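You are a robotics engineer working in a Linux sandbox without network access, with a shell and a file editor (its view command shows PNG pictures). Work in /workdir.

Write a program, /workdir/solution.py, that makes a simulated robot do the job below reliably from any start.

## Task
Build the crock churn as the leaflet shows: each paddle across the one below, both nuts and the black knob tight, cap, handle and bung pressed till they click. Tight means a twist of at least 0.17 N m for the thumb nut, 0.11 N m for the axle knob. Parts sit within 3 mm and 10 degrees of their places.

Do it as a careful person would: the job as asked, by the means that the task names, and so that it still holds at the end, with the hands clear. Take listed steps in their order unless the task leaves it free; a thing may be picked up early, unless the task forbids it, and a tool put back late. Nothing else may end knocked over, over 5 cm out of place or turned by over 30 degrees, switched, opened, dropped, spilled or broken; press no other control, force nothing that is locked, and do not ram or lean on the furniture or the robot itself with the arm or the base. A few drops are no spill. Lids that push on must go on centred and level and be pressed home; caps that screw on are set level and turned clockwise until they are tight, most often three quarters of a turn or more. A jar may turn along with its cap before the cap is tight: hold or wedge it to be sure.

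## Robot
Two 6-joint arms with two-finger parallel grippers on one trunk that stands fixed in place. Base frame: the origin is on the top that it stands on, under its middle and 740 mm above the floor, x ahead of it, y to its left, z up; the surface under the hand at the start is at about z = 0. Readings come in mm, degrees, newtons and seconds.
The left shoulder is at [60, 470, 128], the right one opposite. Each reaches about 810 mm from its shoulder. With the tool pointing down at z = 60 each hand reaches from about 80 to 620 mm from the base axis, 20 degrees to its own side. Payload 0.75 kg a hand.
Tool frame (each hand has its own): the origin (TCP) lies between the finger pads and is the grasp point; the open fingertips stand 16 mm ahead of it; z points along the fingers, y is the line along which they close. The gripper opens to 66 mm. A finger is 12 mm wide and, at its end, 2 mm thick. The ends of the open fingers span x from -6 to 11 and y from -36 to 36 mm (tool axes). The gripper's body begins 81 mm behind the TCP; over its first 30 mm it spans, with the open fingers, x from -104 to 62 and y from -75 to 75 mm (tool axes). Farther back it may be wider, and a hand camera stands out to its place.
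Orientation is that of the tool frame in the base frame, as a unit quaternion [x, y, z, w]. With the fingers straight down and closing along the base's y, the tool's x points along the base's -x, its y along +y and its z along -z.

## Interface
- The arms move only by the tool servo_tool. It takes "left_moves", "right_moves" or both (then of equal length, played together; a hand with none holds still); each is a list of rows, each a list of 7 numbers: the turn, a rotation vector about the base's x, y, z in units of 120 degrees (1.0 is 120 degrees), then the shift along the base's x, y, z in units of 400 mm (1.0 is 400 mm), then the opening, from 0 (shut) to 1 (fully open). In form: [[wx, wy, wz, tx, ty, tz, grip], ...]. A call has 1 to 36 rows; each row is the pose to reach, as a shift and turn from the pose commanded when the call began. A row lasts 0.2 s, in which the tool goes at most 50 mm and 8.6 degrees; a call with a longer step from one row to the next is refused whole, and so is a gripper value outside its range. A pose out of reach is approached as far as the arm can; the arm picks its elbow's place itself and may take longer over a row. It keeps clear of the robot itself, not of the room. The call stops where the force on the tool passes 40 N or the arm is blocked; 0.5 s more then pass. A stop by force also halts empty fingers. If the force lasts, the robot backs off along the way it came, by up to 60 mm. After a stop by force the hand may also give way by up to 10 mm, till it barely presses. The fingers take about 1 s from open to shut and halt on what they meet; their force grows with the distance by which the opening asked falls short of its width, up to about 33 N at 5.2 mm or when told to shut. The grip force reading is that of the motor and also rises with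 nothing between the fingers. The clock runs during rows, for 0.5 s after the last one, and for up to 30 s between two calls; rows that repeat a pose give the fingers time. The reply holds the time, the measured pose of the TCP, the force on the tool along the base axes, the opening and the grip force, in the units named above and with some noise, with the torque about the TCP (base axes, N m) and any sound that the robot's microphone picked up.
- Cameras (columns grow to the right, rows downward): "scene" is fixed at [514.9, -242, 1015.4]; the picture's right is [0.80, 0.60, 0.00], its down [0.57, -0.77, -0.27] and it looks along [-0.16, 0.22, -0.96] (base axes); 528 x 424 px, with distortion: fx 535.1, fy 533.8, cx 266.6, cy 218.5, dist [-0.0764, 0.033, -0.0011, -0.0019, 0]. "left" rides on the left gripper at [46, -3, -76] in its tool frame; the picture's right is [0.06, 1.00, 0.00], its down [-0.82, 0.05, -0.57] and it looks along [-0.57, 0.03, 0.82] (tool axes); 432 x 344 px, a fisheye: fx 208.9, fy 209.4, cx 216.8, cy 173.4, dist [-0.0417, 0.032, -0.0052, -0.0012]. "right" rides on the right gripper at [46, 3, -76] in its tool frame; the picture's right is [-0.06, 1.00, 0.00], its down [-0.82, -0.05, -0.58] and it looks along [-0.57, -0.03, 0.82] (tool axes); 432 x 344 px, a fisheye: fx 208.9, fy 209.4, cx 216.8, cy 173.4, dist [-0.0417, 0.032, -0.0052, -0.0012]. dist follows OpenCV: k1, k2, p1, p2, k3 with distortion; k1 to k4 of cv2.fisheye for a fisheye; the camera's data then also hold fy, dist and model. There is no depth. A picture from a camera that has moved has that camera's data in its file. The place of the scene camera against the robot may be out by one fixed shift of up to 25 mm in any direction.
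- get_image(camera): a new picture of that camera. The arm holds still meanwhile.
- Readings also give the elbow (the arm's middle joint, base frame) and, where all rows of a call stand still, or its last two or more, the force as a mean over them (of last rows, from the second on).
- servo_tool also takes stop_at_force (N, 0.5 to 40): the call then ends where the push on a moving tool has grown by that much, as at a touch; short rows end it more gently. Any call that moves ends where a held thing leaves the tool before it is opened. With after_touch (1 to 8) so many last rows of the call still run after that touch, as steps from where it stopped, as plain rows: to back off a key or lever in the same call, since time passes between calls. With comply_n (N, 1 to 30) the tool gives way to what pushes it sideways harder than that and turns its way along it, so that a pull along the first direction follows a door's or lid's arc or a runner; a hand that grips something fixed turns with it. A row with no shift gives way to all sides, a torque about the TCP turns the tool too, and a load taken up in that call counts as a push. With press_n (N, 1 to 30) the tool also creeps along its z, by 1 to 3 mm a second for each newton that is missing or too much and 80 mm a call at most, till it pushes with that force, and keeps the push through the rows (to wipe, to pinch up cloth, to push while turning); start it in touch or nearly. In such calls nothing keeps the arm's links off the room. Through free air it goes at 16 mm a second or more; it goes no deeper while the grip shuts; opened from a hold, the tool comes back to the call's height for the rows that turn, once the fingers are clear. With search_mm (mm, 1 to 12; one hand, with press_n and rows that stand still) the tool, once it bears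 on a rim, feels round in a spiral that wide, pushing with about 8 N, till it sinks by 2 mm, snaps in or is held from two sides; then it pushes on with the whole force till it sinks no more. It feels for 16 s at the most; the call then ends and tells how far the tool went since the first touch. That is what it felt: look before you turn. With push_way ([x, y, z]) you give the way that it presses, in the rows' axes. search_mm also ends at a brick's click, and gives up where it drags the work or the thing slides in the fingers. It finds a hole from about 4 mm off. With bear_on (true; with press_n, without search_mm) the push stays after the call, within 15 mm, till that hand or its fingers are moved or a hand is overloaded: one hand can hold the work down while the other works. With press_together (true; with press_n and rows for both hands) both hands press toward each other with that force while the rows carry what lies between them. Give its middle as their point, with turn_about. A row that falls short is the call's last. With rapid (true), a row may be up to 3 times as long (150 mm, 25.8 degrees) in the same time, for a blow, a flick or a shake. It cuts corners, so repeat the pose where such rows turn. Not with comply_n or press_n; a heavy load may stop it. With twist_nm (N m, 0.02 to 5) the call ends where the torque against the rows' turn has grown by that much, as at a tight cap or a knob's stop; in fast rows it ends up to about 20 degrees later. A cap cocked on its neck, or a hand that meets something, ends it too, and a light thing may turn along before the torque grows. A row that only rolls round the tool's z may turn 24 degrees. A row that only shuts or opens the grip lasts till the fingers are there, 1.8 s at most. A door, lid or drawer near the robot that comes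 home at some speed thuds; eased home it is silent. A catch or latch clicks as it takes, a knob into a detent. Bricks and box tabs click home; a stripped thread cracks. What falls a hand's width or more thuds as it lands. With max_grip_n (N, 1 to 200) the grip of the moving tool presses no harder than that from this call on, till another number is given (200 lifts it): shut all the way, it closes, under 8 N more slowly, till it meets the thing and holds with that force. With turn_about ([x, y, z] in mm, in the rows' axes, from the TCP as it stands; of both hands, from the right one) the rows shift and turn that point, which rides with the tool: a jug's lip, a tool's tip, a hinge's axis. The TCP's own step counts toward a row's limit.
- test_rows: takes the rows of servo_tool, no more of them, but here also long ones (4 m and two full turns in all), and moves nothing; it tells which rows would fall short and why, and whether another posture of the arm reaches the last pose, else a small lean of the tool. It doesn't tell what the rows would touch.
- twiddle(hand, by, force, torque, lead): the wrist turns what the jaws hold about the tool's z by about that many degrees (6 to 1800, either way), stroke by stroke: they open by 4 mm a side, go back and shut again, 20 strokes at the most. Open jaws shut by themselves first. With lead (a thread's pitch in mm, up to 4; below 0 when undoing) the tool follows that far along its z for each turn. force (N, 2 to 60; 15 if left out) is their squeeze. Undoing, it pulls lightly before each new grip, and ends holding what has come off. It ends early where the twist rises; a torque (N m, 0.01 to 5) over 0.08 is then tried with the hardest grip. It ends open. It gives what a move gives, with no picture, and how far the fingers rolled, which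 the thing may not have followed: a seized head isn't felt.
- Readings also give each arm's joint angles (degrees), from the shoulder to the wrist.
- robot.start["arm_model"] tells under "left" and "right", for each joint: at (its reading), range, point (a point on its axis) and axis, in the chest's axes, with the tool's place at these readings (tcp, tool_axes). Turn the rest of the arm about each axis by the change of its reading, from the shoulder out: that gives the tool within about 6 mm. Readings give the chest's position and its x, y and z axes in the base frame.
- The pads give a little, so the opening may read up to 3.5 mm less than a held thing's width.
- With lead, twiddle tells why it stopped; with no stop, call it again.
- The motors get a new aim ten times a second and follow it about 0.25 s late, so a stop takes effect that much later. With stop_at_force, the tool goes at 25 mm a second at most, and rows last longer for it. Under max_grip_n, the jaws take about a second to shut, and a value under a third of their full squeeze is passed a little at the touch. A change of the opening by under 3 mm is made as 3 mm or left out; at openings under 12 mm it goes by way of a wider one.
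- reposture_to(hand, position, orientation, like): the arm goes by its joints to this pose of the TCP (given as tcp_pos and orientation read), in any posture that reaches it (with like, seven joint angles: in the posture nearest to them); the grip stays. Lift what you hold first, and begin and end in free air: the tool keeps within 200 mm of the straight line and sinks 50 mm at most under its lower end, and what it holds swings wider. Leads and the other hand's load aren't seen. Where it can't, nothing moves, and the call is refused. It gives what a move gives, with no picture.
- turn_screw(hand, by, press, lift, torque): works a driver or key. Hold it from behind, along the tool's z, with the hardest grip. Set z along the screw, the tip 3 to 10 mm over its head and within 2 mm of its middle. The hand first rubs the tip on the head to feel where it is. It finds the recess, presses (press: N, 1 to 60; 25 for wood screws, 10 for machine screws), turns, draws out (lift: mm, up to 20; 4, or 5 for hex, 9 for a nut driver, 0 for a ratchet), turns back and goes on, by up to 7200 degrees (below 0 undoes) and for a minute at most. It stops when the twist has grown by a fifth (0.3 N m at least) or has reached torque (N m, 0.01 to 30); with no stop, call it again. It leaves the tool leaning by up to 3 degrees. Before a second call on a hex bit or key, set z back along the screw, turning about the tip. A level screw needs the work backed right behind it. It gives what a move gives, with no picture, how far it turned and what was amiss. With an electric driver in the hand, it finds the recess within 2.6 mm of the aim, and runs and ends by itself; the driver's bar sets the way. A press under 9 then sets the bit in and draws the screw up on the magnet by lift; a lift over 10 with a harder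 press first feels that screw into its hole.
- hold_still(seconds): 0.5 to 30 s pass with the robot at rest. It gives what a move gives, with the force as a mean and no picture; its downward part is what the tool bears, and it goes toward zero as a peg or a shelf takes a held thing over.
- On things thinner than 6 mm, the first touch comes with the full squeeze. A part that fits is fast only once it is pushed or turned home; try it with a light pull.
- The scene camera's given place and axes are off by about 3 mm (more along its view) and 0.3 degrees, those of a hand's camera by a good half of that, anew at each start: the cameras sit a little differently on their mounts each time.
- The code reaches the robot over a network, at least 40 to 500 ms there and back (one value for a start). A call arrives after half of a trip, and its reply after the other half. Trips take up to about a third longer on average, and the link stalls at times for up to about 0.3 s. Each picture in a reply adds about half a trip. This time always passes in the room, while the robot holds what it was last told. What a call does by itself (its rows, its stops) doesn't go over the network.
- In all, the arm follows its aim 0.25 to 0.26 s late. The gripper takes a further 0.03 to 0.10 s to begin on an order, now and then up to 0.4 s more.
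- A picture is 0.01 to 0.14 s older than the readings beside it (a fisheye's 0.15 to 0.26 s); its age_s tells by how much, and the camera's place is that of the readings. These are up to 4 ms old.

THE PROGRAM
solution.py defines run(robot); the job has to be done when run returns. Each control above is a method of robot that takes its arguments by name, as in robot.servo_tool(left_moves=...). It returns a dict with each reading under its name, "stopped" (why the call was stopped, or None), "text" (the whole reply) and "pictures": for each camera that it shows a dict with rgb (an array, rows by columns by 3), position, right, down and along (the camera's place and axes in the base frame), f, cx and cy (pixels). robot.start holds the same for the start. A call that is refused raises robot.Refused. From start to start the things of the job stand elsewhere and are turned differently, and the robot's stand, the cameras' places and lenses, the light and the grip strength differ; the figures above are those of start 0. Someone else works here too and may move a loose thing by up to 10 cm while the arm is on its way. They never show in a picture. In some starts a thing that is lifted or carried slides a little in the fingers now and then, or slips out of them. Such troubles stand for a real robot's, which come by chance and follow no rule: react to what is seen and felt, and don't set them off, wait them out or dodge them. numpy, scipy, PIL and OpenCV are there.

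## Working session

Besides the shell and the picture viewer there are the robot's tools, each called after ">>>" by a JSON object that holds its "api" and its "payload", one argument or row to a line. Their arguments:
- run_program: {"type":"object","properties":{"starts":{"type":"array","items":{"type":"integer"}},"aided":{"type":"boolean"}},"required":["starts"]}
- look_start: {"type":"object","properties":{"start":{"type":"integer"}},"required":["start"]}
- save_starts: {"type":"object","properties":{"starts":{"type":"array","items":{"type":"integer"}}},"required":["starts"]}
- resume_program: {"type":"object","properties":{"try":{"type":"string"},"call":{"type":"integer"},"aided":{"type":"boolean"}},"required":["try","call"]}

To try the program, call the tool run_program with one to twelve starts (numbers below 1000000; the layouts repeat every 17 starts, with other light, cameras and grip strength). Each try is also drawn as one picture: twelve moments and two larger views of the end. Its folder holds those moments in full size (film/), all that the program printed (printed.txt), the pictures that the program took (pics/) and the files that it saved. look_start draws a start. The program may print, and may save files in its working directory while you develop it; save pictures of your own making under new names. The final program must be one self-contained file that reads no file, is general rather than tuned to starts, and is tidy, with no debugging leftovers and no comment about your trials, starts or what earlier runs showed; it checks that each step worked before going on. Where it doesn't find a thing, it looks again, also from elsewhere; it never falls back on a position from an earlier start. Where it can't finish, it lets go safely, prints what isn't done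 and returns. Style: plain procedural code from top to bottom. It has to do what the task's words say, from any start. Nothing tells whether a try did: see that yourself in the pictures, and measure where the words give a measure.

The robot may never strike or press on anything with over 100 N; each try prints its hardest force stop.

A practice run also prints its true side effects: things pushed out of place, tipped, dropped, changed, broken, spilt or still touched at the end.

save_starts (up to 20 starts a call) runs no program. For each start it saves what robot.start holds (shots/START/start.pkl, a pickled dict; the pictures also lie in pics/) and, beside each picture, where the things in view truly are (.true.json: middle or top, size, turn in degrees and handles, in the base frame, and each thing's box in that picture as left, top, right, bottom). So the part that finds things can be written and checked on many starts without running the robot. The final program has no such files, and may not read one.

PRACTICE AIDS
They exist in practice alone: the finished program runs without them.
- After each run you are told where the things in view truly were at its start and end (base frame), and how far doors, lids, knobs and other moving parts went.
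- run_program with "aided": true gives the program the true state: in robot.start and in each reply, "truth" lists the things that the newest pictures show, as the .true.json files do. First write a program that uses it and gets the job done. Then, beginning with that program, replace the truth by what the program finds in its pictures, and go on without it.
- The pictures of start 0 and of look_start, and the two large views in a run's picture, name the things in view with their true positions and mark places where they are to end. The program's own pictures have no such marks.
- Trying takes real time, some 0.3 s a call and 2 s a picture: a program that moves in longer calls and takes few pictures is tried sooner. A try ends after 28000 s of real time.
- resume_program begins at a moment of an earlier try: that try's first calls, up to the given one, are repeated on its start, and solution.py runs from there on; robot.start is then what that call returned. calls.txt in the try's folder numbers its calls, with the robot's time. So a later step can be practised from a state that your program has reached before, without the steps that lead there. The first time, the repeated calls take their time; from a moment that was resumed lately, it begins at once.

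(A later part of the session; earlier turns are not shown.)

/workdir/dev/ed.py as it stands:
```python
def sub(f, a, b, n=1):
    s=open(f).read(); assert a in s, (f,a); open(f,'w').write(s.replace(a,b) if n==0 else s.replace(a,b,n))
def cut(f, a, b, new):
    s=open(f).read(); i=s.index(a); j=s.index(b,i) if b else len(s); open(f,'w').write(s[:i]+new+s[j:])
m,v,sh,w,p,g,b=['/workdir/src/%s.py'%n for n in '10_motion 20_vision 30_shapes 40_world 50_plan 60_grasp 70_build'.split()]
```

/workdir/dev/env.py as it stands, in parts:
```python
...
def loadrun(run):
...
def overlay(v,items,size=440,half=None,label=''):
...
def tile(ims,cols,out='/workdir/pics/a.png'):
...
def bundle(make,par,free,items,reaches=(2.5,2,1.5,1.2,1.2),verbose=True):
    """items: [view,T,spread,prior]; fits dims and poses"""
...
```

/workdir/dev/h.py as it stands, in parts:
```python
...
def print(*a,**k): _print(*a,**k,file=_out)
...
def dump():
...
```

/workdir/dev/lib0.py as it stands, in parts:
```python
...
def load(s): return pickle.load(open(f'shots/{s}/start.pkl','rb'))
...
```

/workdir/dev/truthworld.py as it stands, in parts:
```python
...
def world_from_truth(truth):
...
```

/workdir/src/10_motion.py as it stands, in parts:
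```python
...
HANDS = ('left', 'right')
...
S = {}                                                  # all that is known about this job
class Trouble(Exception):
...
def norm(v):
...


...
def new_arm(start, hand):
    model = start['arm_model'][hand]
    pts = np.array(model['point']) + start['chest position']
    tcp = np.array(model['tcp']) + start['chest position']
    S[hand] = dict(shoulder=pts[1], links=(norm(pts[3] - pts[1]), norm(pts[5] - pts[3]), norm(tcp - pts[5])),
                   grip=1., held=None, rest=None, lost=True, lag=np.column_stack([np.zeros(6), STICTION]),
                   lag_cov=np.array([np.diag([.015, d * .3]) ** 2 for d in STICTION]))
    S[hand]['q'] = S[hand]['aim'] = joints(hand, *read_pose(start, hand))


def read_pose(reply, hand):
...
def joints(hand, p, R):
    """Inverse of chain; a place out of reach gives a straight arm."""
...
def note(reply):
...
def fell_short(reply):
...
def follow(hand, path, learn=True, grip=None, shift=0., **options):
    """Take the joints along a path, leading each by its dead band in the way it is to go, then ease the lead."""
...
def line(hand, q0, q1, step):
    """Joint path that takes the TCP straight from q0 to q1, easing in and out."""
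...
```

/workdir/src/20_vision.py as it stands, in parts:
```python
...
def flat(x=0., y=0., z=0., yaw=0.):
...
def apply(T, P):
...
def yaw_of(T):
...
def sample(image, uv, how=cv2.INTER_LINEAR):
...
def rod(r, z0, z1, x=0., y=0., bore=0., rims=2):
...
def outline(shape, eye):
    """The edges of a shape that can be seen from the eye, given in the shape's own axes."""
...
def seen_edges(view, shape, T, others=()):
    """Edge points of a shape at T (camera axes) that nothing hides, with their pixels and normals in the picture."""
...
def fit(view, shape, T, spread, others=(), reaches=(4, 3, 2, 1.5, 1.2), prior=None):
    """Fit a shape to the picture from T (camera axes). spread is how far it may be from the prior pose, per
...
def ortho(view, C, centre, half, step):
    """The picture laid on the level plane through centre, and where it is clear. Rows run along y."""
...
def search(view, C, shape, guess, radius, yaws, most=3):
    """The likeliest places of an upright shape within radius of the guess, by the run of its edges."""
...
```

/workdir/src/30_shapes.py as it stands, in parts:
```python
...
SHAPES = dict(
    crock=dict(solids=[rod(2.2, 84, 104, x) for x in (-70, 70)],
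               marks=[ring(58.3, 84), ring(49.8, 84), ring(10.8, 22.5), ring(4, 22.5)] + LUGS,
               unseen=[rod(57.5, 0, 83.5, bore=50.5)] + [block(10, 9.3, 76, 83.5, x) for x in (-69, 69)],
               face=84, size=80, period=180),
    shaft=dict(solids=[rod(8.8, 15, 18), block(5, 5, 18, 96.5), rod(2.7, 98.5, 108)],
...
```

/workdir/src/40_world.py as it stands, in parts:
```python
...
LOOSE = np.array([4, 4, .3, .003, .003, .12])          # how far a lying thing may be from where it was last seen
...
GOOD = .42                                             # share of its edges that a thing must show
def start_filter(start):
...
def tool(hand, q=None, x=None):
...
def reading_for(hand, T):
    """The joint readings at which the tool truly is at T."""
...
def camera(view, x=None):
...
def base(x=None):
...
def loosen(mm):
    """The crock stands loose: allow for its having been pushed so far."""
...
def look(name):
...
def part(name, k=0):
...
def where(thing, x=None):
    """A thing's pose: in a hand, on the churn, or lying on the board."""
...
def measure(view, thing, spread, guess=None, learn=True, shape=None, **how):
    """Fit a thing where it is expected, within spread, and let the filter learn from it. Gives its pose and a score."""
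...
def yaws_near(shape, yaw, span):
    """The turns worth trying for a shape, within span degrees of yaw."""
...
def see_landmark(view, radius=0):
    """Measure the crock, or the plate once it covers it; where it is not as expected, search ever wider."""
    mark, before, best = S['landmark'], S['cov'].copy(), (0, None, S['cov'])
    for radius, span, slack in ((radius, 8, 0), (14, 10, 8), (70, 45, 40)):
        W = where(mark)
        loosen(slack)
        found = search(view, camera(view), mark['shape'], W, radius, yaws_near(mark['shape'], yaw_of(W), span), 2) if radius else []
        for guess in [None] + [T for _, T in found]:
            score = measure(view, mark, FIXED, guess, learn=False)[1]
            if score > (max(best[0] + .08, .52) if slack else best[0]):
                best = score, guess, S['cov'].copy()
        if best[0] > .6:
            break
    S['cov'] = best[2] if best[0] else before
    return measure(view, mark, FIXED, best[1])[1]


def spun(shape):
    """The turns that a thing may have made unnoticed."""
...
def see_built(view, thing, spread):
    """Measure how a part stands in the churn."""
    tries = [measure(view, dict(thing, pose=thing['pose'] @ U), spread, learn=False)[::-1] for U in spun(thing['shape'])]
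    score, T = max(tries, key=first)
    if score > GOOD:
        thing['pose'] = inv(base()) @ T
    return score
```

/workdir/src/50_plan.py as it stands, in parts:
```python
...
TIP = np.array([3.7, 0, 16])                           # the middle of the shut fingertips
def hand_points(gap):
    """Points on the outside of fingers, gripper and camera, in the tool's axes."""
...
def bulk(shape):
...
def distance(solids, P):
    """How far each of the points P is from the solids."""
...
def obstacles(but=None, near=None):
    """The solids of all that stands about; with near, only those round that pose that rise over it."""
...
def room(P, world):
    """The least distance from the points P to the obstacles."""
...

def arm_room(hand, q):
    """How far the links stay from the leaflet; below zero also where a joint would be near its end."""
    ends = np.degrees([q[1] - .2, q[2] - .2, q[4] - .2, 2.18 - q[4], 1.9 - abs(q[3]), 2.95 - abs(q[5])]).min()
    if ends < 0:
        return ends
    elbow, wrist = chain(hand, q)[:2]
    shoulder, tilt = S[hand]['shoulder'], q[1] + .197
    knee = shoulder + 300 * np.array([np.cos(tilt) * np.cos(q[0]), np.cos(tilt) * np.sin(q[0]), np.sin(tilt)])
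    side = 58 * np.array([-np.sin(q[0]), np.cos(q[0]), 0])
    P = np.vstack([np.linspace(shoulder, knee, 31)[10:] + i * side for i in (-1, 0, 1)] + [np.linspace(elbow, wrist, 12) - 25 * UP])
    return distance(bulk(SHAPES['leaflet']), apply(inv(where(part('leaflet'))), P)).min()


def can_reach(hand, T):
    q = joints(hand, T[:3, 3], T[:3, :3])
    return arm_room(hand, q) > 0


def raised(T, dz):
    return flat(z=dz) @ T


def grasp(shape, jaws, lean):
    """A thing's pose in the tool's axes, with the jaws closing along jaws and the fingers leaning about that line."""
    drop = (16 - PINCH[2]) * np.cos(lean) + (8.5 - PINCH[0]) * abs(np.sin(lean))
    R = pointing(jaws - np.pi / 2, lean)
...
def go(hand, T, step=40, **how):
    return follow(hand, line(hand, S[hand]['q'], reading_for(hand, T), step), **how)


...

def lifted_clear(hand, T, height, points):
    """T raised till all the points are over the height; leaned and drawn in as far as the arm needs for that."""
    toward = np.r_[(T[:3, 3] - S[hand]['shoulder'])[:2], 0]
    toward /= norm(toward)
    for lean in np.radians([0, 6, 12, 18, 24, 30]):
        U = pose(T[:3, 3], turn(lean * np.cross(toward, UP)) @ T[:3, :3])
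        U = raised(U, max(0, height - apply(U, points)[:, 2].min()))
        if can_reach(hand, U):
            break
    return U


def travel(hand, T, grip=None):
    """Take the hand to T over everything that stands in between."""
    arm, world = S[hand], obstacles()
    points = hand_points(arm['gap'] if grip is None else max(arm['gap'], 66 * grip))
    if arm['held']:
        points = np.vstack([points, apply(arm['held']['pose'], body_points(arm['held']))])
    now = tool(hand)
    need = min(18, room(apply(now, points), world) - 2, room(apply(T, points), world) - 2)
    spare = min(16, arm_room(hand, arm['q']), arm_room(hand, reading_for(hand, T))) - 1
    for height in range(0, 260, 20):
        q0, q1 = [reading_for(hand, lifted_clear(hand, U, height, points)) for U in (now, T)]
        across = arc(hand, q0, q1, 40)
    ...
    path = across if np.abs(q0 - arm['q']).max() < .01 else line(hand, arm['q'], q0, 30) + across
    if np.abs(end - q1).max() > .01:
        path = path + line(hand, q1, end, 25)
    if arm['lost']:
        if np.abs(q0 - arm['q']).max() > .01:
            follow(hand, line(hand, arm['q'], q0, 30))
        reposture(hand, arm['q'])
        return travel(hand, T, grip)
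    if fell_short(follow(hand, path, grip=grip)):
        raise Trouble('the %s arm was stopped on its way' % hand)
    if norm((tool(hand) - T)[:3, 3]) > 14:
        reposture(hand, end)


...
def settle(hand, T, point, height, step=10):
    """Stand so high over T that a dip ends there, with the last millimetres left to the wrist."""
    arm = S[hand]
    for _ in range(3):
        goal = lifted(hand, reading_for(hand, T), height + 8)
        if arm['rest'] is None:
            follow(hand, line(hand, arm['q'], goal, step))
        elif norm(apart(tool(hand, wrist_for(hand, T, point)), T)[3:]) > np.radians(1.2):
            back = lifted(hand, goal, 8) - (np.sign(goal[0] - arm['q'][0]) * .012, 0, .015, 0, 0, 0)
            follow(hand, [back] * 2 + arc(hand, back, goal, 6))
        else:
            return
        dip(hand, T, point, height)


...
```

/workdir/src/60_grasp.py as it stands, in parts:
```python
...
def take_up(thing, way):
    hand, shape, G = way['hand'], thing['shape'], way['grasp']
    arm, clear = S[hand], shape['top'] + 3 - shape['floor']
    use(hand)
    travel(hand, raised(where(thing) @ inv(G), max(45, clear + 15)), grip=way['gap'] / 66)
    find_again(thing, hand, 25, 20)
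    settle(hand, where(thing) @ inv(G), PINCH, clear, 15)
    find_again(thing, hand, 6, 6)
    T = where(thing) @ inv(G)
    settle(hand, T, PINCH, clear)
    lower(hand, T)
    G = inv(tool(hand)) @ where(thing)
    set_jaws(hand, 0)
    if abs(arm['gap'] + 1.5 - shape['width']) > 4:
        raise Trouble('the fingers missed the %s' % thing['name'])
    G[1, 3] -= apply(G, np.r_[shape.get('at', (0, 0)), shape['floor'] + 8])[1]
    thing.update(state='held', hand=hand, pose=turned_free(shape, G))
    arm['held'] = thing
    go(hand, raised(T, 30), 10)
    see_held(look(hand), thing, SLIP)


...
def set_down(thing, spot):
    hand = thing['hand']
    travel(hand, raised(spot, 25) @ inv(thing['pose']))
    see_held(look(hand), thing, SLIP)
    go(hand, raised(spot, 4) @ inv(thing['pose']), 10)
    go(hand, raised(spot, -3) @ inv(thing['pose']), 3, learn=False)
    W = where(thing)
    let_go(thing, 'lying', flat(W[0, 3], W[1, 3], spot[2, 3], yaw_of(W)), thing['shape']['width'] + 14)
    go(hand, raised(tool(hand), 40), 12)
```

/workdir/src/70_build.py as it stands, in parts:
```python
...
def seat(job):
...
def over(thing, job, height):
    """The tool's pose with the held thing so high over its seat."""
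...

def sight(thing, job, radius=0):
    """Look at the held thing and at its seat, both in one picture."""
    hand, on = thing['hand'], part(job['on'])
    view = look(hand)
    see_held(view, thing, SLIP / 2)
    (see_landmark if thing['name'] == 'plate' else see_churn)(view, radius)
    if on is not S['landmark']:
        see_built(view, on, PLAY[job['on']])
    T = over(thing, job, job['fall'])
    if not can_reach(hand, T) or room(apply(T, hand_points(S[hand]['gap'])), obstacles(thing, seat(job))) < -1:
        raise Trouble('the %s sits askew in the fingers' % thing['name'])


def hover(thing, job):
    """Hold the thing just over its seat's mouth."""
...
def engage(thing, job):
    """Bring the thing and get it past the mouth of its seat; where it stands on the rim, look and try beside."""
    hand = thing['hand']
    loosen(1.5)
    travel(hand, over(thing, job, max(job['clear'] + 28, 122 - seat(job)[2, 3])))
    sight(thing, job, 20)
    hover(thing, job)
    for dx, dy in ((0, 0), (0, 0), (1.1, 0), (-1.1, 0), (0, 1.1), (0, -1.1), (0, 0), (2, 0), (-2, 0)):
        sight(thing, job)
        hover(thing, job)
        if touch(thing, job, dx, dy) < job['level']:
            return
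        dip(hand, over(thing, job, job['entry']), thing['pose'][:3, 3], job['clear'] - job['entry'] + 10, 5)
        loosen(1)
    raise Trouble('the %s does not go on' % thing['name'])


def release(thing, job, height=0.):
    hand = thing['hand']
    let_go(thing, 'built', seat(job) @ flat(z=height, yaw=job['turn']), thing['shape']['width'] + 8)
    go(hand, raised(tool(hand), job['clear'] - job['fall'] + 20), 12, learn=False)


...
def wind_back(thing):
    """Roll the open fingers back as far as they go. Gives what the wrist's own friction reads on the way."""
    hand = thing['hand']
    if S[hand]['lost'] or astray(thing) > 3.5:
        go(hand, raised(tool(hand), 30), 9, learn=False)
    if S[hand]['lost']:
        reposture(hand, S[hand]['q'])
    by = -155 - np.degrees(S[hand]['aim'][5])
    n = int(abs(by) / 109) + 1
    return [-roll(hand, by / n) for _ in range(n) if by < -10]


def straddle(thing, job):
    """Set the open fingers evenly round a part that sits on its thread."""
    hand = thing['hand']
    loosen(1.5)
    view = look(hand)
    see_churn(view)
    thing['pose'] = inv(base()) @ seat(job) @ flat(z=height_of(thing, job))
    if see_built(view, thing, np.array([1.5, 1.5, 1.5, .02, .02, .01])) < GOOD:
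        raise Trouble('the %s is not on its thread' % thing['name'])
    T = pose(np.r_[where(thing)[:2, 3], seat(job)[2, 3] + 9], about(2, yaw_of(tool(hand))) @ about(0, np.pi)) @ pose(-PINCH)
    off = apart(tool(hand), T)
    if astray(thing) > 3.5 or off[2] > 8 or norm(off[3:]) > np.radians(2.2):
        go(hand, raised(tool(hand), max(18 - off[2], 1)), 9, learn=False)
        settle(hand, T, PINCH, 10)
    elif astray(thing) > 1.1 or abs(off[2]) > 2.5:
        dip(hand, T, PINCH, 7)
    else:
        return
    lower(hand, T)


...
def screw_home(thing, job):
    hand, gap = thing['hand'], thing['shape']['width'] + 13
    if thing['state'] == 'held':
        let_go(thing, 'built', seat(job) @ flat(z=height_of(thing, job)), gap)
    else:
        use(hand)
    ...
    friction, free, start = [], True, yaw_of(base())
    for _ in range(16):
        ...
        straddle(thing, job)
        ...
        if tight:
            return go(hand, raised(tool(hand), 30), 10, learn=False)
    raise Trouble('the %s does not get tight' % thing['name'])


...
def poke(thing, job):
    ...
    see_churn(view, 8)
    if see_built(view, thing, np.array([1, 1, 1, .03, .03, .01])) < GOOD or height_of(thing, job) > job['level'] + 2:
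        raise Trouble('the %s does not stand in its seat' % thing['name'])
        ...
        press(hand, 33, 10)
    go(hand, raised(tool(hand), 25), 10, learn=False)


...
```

View /workdir/runs/024_start22/film.png

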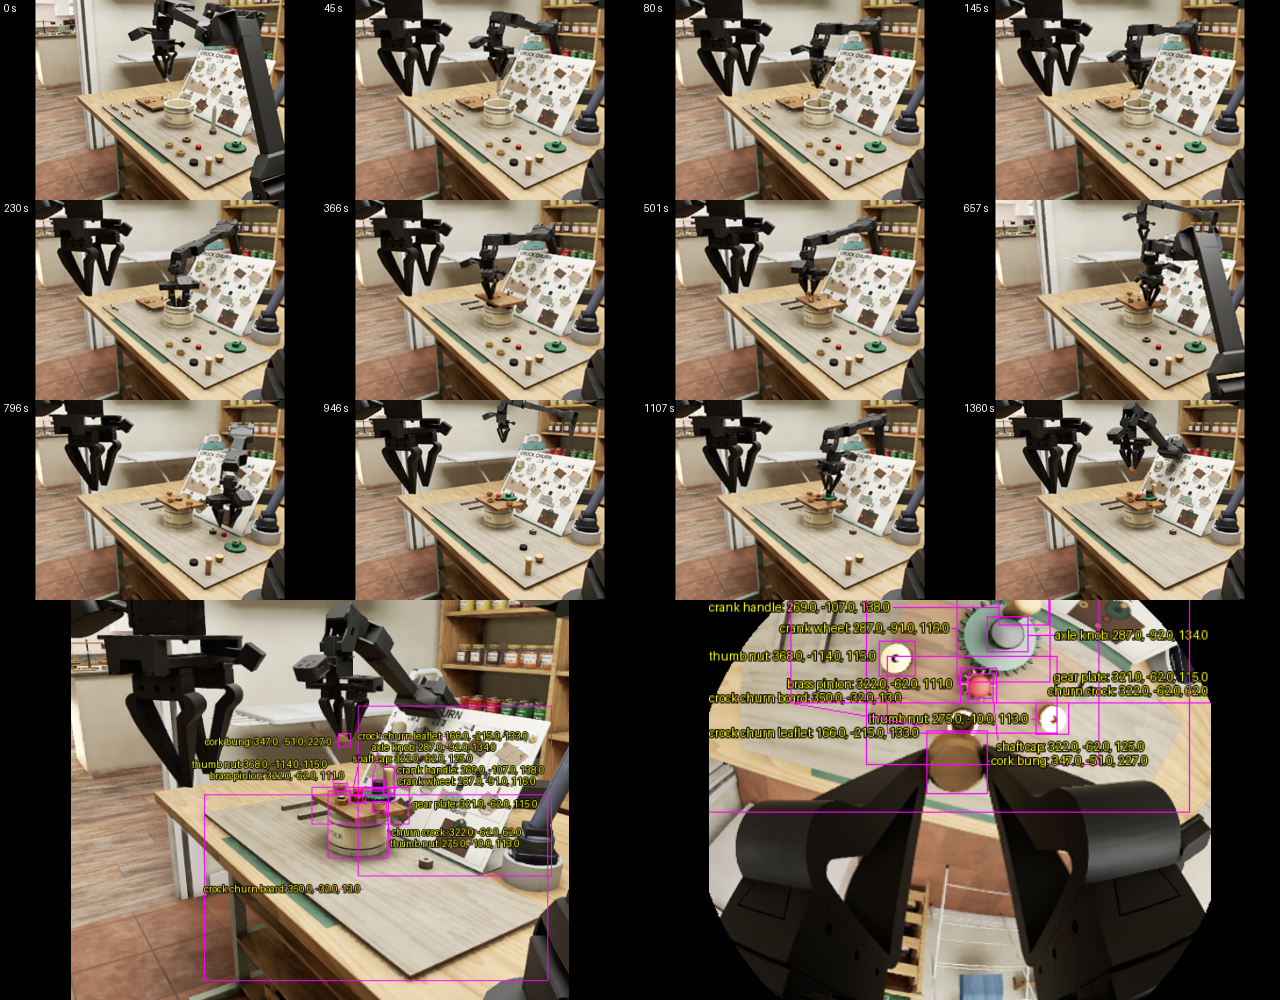

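```bash
cd /workdir && cat > dev/lean2.py <<'E'
exec(open('/workdir/dev/env.py').read())
for d in sorted(glob.glob('/workdir/runs/%s_start*'%sys.argv[1])):
    L=pickle.load(open(d+'/log.pkl','rb')); st=L[0][2]
    for h in HANDS: new_arm(st,h)
    leaf=None; out=[]
    for i,(nm,k,o) in enumerate(L):
        for t in o.get('truth') or []:
            if 'leaflet' in t['name']: leaf=t
        if 'left_tcp_pos' not in o or not leaf or 'leant' in o['text']: continue
        S['things']=[dict(name='leaflet',shape=SHAPES['leaflet'],pose=flat(*leaf['centre'][:2],-10,np.radians(leaf['yaw'])),state='fixed')]; S['x']=np.r_[np.zeros(27),10.]
        for h in HANDS:
            q=joints(h,*read_pose(o,h)); out.append((round(arm_room(h,q),1),h[0],int(o['time_s']),int(np.degrees(q[2])),int(np.degrees(q[4]))))
    print(d[-11:],sorted(out)[:4],'n<10:',sum(o[0]<10 for o in out))
E
python dev/lean2.py 024; grep -n "slipped" runs/022*/trace.txt | head; grep -h "check " runs/024*/trace.txt | awk '{print $4,$5}' | sort | awk '{a[$1]=a[$1]" "$2} END{for(k in a) print k,a[k]}'
```

```text
024_start17 [(np.float64(-6.2), 'r', 270, 5, 111), (np.float64(14.2), 'l', 1247, 50, 69), (np.float64(14.3), 'l', 1248, 50, 68), (np.float64(17.5), 'l', 694, 50, 74)] n<10: 1
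024_start18 [(np.float64(8.6), 'r', 286, 61, 27), (np.float64(8.8), 'r', 287, 61, 27), (np.float64(12.5), 'r', 283, 61, 27), (np.float64(14.5), 'r', 281, 61, 26)] n<10: 2
024_start19 [(np.float64(4.5), 'r', 81, 47, 73), (np.float64(4.5), 'r', 83, 47, 73), (np.float64(8.4), 'r', 313, 59, 30), (np.float64(8.6), 'r', 312, 59, 30)] n<10: 6
024_start20 [(np.float64(8.6), 'r', 73, 47, 71), (np.float64(8.8), 'r', 74, 47, 71), (np.float64(12.5), 'r', 1015, 47, 77), (np.float64(12.5), 'r', 1016, 47, 76)] n<10: 2
024_start22 [(np.float64(3.3), 'r', 74, 44, 72), (np.float64(3.4), 'r', 73, 43, 73), (np.float64(7.7), 'r', 71, 44, 73), (np.float64(8.7), 'r', 254, 57, 29)] n<10: 6
024_start23 [(np.float64(8.5), 'r', 293, 66, 22), (np.float64(8.8), 'r', 294, 66, 22), (np.float64(13.0), 'r', 290, 66, 22), (np.float64(15.7), 'r', 288, 66, 22)] n<10: 2
024_start24 [(np.float64(-1.0), 'r', 304, 106, 10), (np.float64(-0.9), 'r', 305, 106, 10), (np.float64(-0.1), 'r', 302, 106, 11), (np.float64(11.3), 'r', 89, 49, 68)] n<10: 3
024_start25 [(np.float64(7.2), 'r', 74, 46, 71), (np.float64(7.2), 'r', 75, 46, 71), (np.float64(8.7), 'r', 72, 46, 71), (np.float64(10.0), 'r', 69, 39, 78)] n<10: 3
runs/022_start18/trace.txt:343:    raise Trouble('the %s slipped out of the fingers' % arm['held']['name'])
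runs/022_start18/trace.txt:344:<run_path>.Trouble: the nut slipped out of the fingers
runs/022_start22/trace.txt:290:    raise Trouble('the %s slipped out of the fingers' % arm['held']['name'])
runs/022_start22/trace.txt:291:<run_path>.Trouble: the nut slipped out of the fingers
bung  0.56 0.60 0.61 0.63 0.65 0.72
pinion  0.81 0.81 0.81 0.81 0.84 0.85 0.85 0.86
cap  0.57 0.61 0.62 0.64 0.65 0.67 0.68 0.71
wheel  0.71 0.73 0.73 0.73 0.74 0.74 0.75 0.76
shaft  0.55 0.55 0.64 0.67 0.67 0.67 0.74 0.76
nut  0.64 0.75 0.75 0.76 0.77 0.78 0.78 0.80 0.81 0.81 0.83
plate  None None None None None None None None
knob  0.59 0.63 0.64 0.64 0.65 0.65 0.66 0.66
paddle  0.47 0.54 0.56 0.57 0.58 0.58 0.60 0.61 0.62 0.64 0.65 0.67 0.68 0.68 0.69 0.69 0.71 0.71 0.72 0.72 0.72 0.73 0.73 0.73 0.74 0.76 0.77 0.77 0.77 0.79 0.80 0.81
handle  0.63 0.63 0.64 0.65 0.65 0.68 0.68 0.69
```

```bash
cd /workdir && cat > dev/t.py <<'E'
exec(open('/workdir/dev/env.py').read())
ims=[]
for s in (17,18,19,20,22,23,24,25,28,30,33):
    L,V=loadrun('021_start%d'%s)
    im=V[0]['rgb'][...,::-1].copy(); cv2.putText(im,'%d %s'%(s,np.round(V[0]['position'])),(3,14),0,.5,(0,255,255),1); ims.append(im)
tile(ims,4)
E
python dev/t.py; ls shots
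```

```text
0
1
11
12
13
14
15
16
2
3
4
5
6
7
8
9
```

View /workdir/pics/a.png

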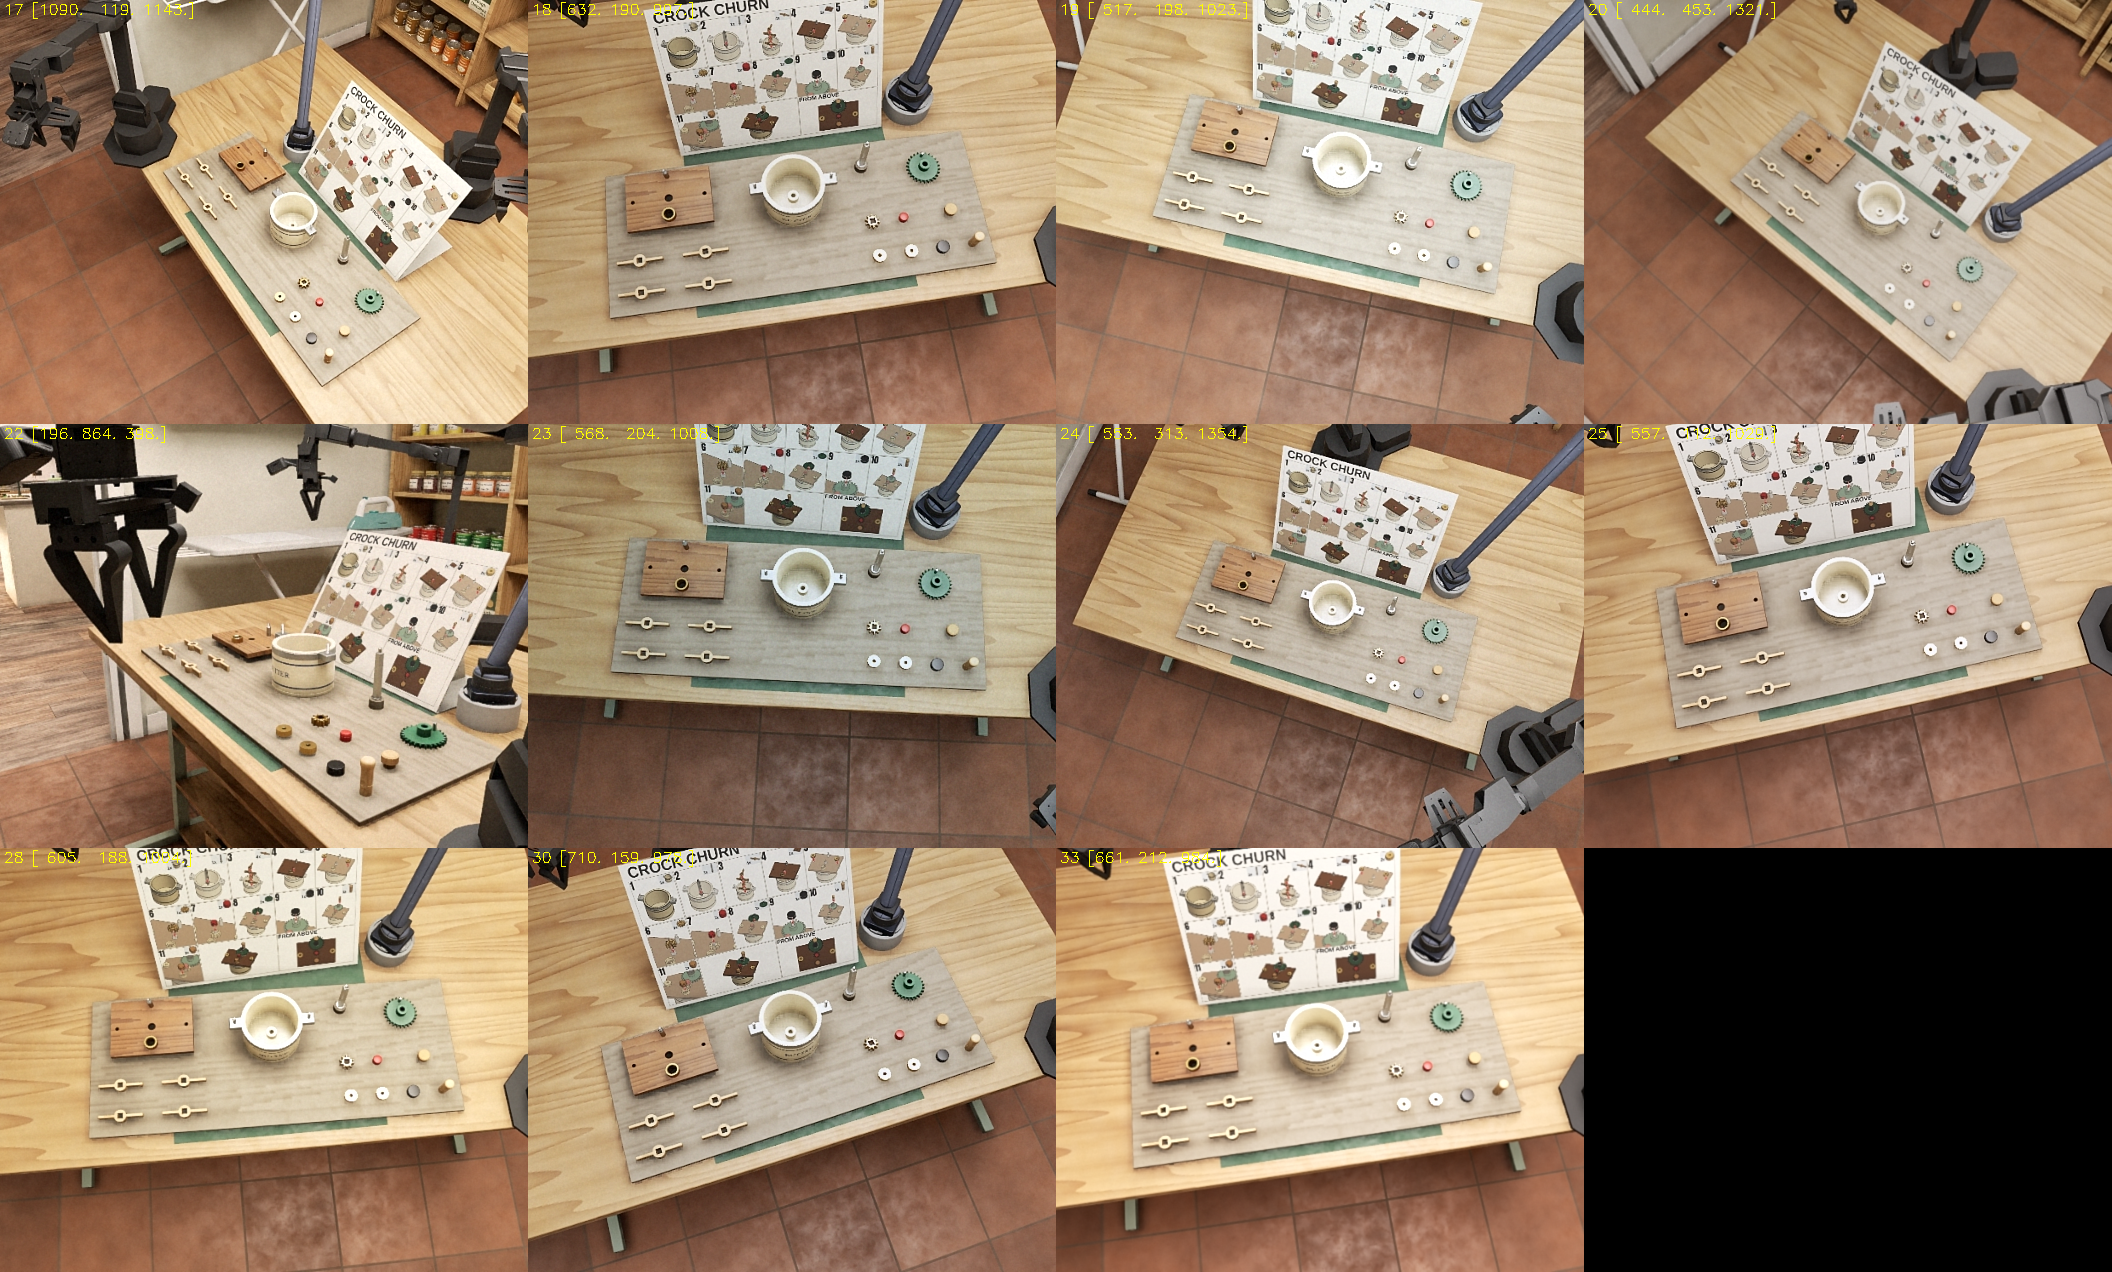

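```bash
cd /workdir && cp -r src dev/src_old3 && cat > dev/t.py <<'E'
exec(open('/workdir/dev/ed.py').read())
# see_built with restarts
sub(w,'''    """Measure how a part stands in the churn."""
    tries = [measure(view, dict(thing, pose=thing['pose'] @ U), spread, learn=False)[::-1] for U in spun(thing['shape'])]
    score, T = max(tries, key=first)
''','''    """Measure how a part stands in the churn."""
    def tried(U):
        return measure(view, dict(thing, pose=thing['pose'] @ U), spread, learn=False)[::-1]
    score, T = max(map(tried, spun(thing['shape'])), key=first)
    if score < GOOD + .1:
        shifts = [flat(x, y) for x, y in product((-1.7 * spread[0], 0, 1.7 * spread[0]), repeat=2)]
        score, T = max((score, T), *map(tried, shifts), key=first)
''')
sub(w,"if best[0] > .6:","if best[0] > (.6 if slack else .68):")
# guard
sub(p,'''def arm_room(hand, q):
    """How far the links stay from the leaflet; below zero also where a joint would be near its end."""
    ends = np.degrees([q[1] - .2, q[2] - .2, q[4] - .2, 2.18 - q[4], 1.9 - abs(q[3]), 2.95 - abs(q[5])]).min()
    if ends < 0:
        return ends
    elbow, wrist''','''def link_room(hand, q):
    """How far the links stay from the leaflet."""
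    elbow, wrist''')
sub(p,'''    return distance(bulk(SHAPES['leaflet']), apply(inv(where(part('leaflet'))), P)).min()
''','''    return distance(bulk(SHAPES['leaflet']), apply(inv(where(part('leaflet'))), P)).min()


def arm_room(hand, q):
    """Like link_room, but below zero also where a joint would be near its end."""
    ends = np.degrees([q[1] - .2, q[2] - .2, q[4] - .2, 2.18 - q[4], 1.9 - abs(q[3]), 2.95 - abs(q[5])]).min()
    return ends if ends < 0 else link_room(hand, q)


def guarded(hand, path):
    """The path, unless it would take the arm into the leaflet."""
    if min(link_room(hand, q) for q in path) < min(-2, link_room(hand, S[hand]['q']) - 2):
        raise Trouble('the %s arm cannot get there past the leaflet' % hand)
    return path
''')
sub(p,"    return follow(hand, line(hand, S[hand]['q'], reading_for(hand, T), step), **how)\n","    return follow(hand, guarded(hand, line(hand, S[hand]['q'], reading_for(hand, T), step)), **how)\n")
sub(p,'''def lifted_clear(hand, T, height, points):''','''def lifted_clear(hand, T, height=0, points=TIP[None]):''')
sub(p,'''def travel(hand, T, grip=None):
    """Take the hand to T over everything that stands in between."""
    arm, world = S[hand], obstacles()
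''','''def rise(hand, height, step=10):
    go(hand, lifted_clear(hand, raised(tool(hand), height)), step, learn=False)


def travel(hand, T, grip=None):
    """Take the hand to T over everything that stands in between."""
    arm, world, T = S[hand], obstacles(), lifted_clear(hand, T)
''')
sub(p,"if fell_short(follow(hand, path, grip=grip)):","if fell_short(follow(hand, guarded(hand, path), grip=grip)):")
sub(p,"follow(hand, line(hand, arm['q'], goal, step))","follow(hand, guarded(hand, line(hand, arm['q'], goal, step)))")
sub(g,"    go(hand, raised(T, 30), 10)\n","    go(hand, lifted_clear(hand, raised(T, 30)), 10)\n")
sub(g,"    go(hand, raised(tool(hand), 40), 12)\n","    rise(hand, 40, 12)\n")
sub(b,"    go(hand, raised(tool(hand), job['clear'] - job['fall'] + 20), 12, learn=False)","    rise(hand, job['clear'] - job['fall'] + 20, 12)")
sub(b,"        go(hand, raised(tool(hand), 30), 9, learn=False)","        rise(hand, 30)")
sub(b,"        go(hand, raised(tool(hand), max(18 - off[2], 1)), 9, learn=False)","        rise(hand, max(18 - off[2], 1))")
sub(b,"            return go(hand, raised(tool(hand), 30), 10, learn=False)","            return rise(hand, 30)")
sub(b,"    go(hand, raised(tool(hand), 25), 10, learn=False)","    rise(hand, 25)")
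sub(b,'''def sight(thing, job, radius=0):''','''def make_sure_it_fits(thing, job):
    hand, T = thing['hand'], over(thing, job, job['fall'])
    points = apply(T, hand_points(S[hand]['gap']))
    if not (can_reach(hand, T) and can_reach(hand, over(thing, job, job['clear'] + 8))) or room(points, obstacles(thing, seat(job))) < -1:
        raise Trouble('the %s sits askew in the fingers' % thing['name'])


def sight(thing, job, radius=0):''')
sub(b,'''    T = over(thing, job, job['fall'])
    if not can_reach(hand, T) or room(apply(T, hand_points(S[hand]['gap'])), obstacles(thing, seat(job))) < -1:
        raise Trouble('the %s sits askew in the fingers' % thing['name'])


def hover''','''    make_sure_it_fits(thing, job)


def hover''')
sub(b,'''    loosen(1.5)
    travel(hand, over(thing, job, max(''','''    loosen(1.5)
    make_sure_it_fits(thing, job)
    travel(hand, over(thing, job, max(''')
sub(b,"np.array([1, 1, 1, .03, .03, .01])","np.array([1.5, 1.5, 1, .07, .07, .01])")
E
python dev/t.py && ./mk e14 && cat > dev/feat.py <<'E'
exec(open('/workdir/dev/env.py').read()); exec(open('/workdir/dev/truthworld.py').read())
def setup(run):
    L=pickle.load(open(f'/workdir/runs/{run}/log.pkl','rb')); st=L[0][2]
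    S.clear()
    for h in HANDS: new_arm(st,h)
    note(st); start_filter(st); V=[]
    for i,(n,k,o) in enumerate(L):
        if 'left_tcp_pos' in o: note(o)
        if n=='get_image':
            class R:
                def get_image(s,camera): return o
            S['robot']=R(); v=look(k['camera']); v['truth']=o.get('truth'); v['call']=i; V.append(v)
            if len(V)>=10: break
    return V
STARTS=(17,18,19,20,22,23,24,25,28,30,33)
if __name__=='__main__' and sys.argv[0].endswith('feat.py'):
    rows=[]; small=['nut','knob','bung','cap','handle','pinion']
    for s in STARTS:
        V=setup('021_start%d'%s); world_from_truth(V[0]['truth'])
        for v in V[1:3]: see_landmark(v,25)
        see_landmark(V[3],30)
        for v in V[3:]:
            C=camera(v); im,cl=ortho(v,C,apply(base(),(0,-40,0)),60,6); g=np.arange(-60,61)*6; P=apply(base(),(0,-40,0))+np.stack([*np.meshgrid(g,g),np.zeros((121,121))],-1); Q=apply(inv(base()),P)
            m=(cl>0)&(abs(Q[...,0])<350)&(Q[...,1]>-170)&(Q[...,1]<90); ref=np.median(im[m],0)
            for t in S['things']:
                if t['state']!='lying': continue
                W=where(t); d=norm(W[:3,3]-C[:3,3])
                if v['name']!='scene' and d>300: continue
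                P_,uv,_=seen_edges(v,t['shape'],inv(C)@W)
                if len(uv)<.8*len(outline(t['shape'],apply(inv(W),C[:3,3]))): continue
                sc={}
                for n in ([t['name']] if t['name'] not in small else small):
                    best=(0,None)
                    for _,T in search(v,C,SHAPES[n],W,10,yaws_near(SHAPES[n],yaw_of(W),20),2):
                        U,_,x=fit(v,SHAPES[n],inv(C)@T,LOOSE*(1,1,3,3,3,1)); best=max(best,(x,U),key=first)
                    sc[n]=best[0]
                    if n==t['name']: own=best[1]
                if own is None: continue
                uv=seen_edges(v,t['shape'],own)[1]; c=uv.mean(0); px=np.vstack([sample(v['image'],c+(uv-c)*f) for f in (.3,.5,.7,.85)])
                lg=np.log((px+8)/(ref+8))
                rows.append(dict(s=s,cam=v['name'],name=t['name'],res=v['f']/d,sc=sc,lg=lg))
    pickle.dump(rows,open('/tmp/feat.pkl','wb'))
E
time python dev/feat.py && cat > dev/t.py <<'E'
import pickle,numpy as np
np.set_printoptions(suppress=True,precision=2,linewidth=200)
R=pickle.load(open('/tmp/feat.pkl','rb'))
for cam in (True,False):
  print('scene' if cam else 'hand')
  for n in ['nut','knob','bung','cap','handle','pinion','wheel','plate','paddle','shaft']:
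    r=[x for x in R if x['name']==n and (x['cam']=='scene')==cam]
    f=np.array([[x['lg'].mean(),(x['lg'][:,0]-x['lg'][:,1]).mean(),(x['lg'][:,1]-x['lg'][:,2]).mean()] for x in r])
    print('%-7s %3d'%(n,len(r)),'L',np.percentile(f[:,0],[0,50,100]),'rg',np.percentile(f[:,1],[0,50,100]),'gb',np.percentile(f[:,2],[0,50,100]),'own',np.percentile([x['sc'][n] for x in r],[0,10,50]),' '.join('%s %.2f'%(k[:3],np.median([x['sc'][k] for x in r])) for k in r[0]['sc'] if k!=n))
E
python dev/t.py
```

```text
scene
nut      22 L [-0.52  0.17  0.26] rg [-0.08 -0.05  0.16] gb [-0.14 -0.07  0.47] own [0.63 0.71 0.79] kno 0.75 bun 0.59 cap 0.53 han 0.45 pin 0.49
knob     11 L [-1.34 -0.14  0.03] rg [-0.08 -0.05  0.03] gb [-0.11 -0.1   0.01] own [0.76 0.78 0.81] nut 0.66 bun 0.72 cap 0.58 han 0.44 pin 0.57
bung     11 L [-0.23  0.13  0.17] rg [-0.01  0.03  0.12] gb [0.06 0.1  0.19] own [0.7  0.7  0.72] nut 0.58 kno 0.73 cap 0.45 han 0.43 pin 0.43
cap      11 L [-0.74 -0.12 -0.04] rg [0.26 0.37 0.81] gb [-0.07 -0.05  0.04] own [0.73 0.77 0.79] nut 0.42 kno 0.41 bun 0.46 han 0.51 pin 0.77
handle   11 L [-0.57 -0.19 -0.01] rg [0.05 0.1  0.21] gb [0.08 0.16 0.32] own [0.74 0.82 0.85] nut 0.47 kno 0.46 bun 0.46 cap 0.61 pin 0.49
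pinion   11 L [-1.01 -0.27 -0.09] rg [-0.02  0.01  0.25] gb [-0.06  0.    0.43] own [0.65 0.79 0.84] nut 0.58 kno 0.64 bun 0.62 cap 0.67 han 0.59
wheel    11 L [-0.81 -0.48 -0.2 ] rg [-0.55 -0.34 -0.19] gb [-0.02  0.04  0.19] own [0.75 0.8  0.84] 
plate    11 L [-0.46 -0.33 -0.29] rg [0.14 0.17 0.24] gb [0.16 0.2  0.27] own [0.72 0.77 0.82] 
paddle   44 L [-0.26 -0.15 -0.06] rg [-0.    0.04  0.07] gb [0.06 0.09 0.15] own [0.76 0.78 0.84] 
shaft    11 L [-0.32 -0.18 -0.1 ] rg [-0.02 -0.    0.03] gb [-0.02  0.02  0.06] own [0.66 0.67 0.76] 
hand
nut      43 L [-0.58 -0.37  0.1 ] rg [-0.06  0.1   0.18] gb [-0.01  0.39  0.52] own [0.65 0.73 0.8 ] kno 0.68 bun 0.61 cap 0.40 han 0.31 pin 0.34
knob     31 L [-1.1  -0.57 -0.09] rg [-0.08 -0.03  0.04] gb [-0.14 -0.1  -0.  ] own [0.66 0.68 0.79] nut 0.64 bun 0.67 cap 0.41 han 0.28 pin 0.40
bung     26 L [-0.06  0.04  0.09] rg [0.05 0.06 0.08] gb [0.13 0.16 0.19] own [0.49 0.57 0.69] nut 0.58 kno 0.69 cap 0.33 han 0.35 pin 0.30
cap      38 L [-0.65 -0.45 -0.2 ] rg [0.45 0.58 0.79] gb [-0.08 -0.03  0.02] own [0.57 0.63 0.72] nut 0.35 kno 0.31 bun 0.32 han 0.34 pin 0.54
handle   11 L [-0.44 -0.12 -0.09] rg [0.08 0.09 0.2 ] gb [0.13 0.15 0.3 ] own [0.62 0.64 0.7 ] nut 0.29 kno 0.34 bun 0.36 cap 0.39 pin 0.34
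pinion   23 L [-1.15 -0.8  -0.61] rg [0.1  0.16 0.27] gb [0.22 0.48 0.7 ] own [0.58 0.59 0.73] nut 0.51 kno 0.54 bun 0.46 cap 0.53 han 0.33
wheel    21 L [-0.98 -0.64 -0.48] rg [-0.62 -0.31 -0.2 ] gb [0.02 0.04 0.18] own [0.62 0.69 0.8 ] 
plate    11 L [-0.3  -0.28 -0.26] rg [0.09 0.13 0.14] gb [0.05 0.08 0.1 ] own [0.69 0.7  0.75] 
paddle   42 L [-0.36 -0.27 -0.11] rg [0.01 0.08 0.1 ] gb [0.06 0.14 0.22] own [0.81 0.83 0.87] 
shaft    22 L [-0.48 -0.41 -0.32] rg [-0.01  0.03  0.07] gb [-0.    0.07  0.1 ] own [0.5  0.52 0.64] 
real	0m26.375s
user	0m26.490s
sys	0m0.084s
```

```bash
cd /workdir && cat > dev/t.py <<'E'
exec(open('/workdir/dev/feat.py').read())
print(json.load(open(glob.glob('/workdir/shots/5/pics/*scene*.true.json')[0]))[:0] if 0 else '')
for f in glob.glob('/workdir/shots/*/pics/*.true.json'):
    J=json.load(open(f)); J=J if isinstance(J,list) else J.get('things',J)
    b=[t for t in J if 'board' in t['name']]
    if b: print(b[0], [t for t in J if 'leaflet' in t['name']][:1]); break
def leaf(p):
    c=[(-p['w'],p['y0'],p['z0']),(p['w'],p['y0'],p['z0']),(p['w'],p['y1'],p['z1']),(-p['w'],p['y1'],p['z1'])]
    n=(60,45,60,45)
    E=np.vstack([np.column_stack([np.linspace(c[i],c[(i+1)%4],n[i]),np.tile(np.subtract(c[(i+1)%4],c[i])/norm(np.subtract(c[(i+1)%4],c[i])),(n[i],1))]) for i in range(4)])
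    return dict(solids=[],marks=[E],unseen=[rod(1,-500,-499)])
def brd(p):
    c=[(p['x0'],p['y0'],0),(p['x1'],p['y0'],0),(p['x1'],p['y1'],0),(p['x0'],p['y1'],0)]
    n=(100,45,100,45)
    E=np.vstack([np.column_stack([np.linspace(c[i],c[(i+1)%4],n[i]),np.tile(np.subtract(c[(i+1)%4],c[i])/norm(np.subtract(c[(i+1)%4],c[i])),(n[i],1))]) for i in range(4)])
    return dict(solids=[],marks=[E],unseen=[rod(1,-500,-499)])
LI=[];BI=[]
for s in STARTS:
    V=setup('021_start%d'%s); world_from_truth(V[0]['truth']); v=V[0]
    S['cov'][24,24]=S['cov'][25,25]=.1; S['cov'][26,26]=.005**2; S['cov'][27,27]=.01
    see_landmark(v,30)
    for t in S['things']:
        if t['name'] in('plate','wheel','paddle'): 
            T=search(v,camera(v),t['shape'],where(t),12,[yaw_of(where(t))],1)[0][1]; measure(v,t,np.array([.4,.4,.3,.003,.003,.01]),T)
    C=inv(camera(v)); T=C@where(part('leaflet')); LI.append([v,T,np.array([1,1,1,.002,.002,.006]),T]); T=C@base(); BI.append([v,T,np.array([.7,.7,1,.002,.002,.006]),T])
pl=bundle(leaf,dict(w=210,y0=-96,z0=3,y1=88,z1=264),['w','y0','z0','y1','z1'],LI,(5,4,3,2,1.5,1.2,1.2))
pb=bundle(brd,dict(x0=-358,x1=358,y0=-190,y1=110),['x0','x1','y0','y1'],BI,(9,7,5,4,3,2,1.5,1.2,1.2))
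tile([overlay(LI[i][0],[(leaf(pl),LI[i][1]),(brd(pb),BI[i][1])],640,212) for i in (0,1,4)],3)
E
python dev/t.py
```

```text
w=211.90(0.17) y0=-97.51(0.48) z0=6.27(0.78) y1=87.48(0.66) z1=265.64(0.69)
x0=-368.21(0.26) x1=369.07(0.25) y0=-184.27(0.22) y1=103.71(0.26)
```

View /workdir/pics/a.png

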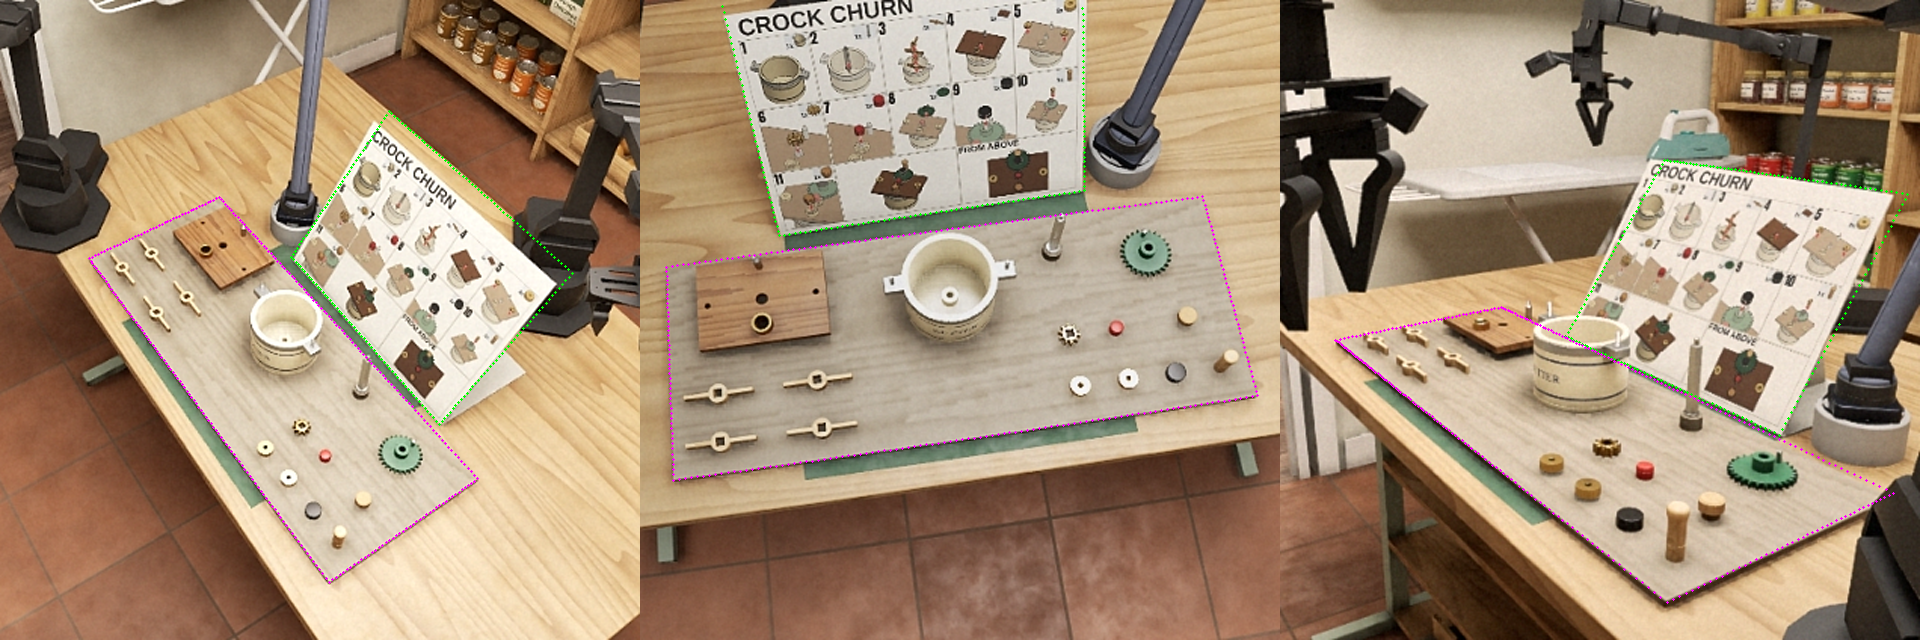

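```bash
cd /workdir && sed -i 's/y1=88,z1=264/y1=55,z1=264/; s/^pb=bundle.*/pb=dict(x0=-368.5,x1=368.5,y0=-184.2,y1=103.7)/; s/for i in (0,1,4)\],3)/for i in (0,3,4)],3)/' dev/t.py && python dev/t.py
```

```text
w=210.29(0.16) y0=-96.28(0.46) z0=3.66(0.75) y1=55.71(0.59) z1=264.50(0.63)
```

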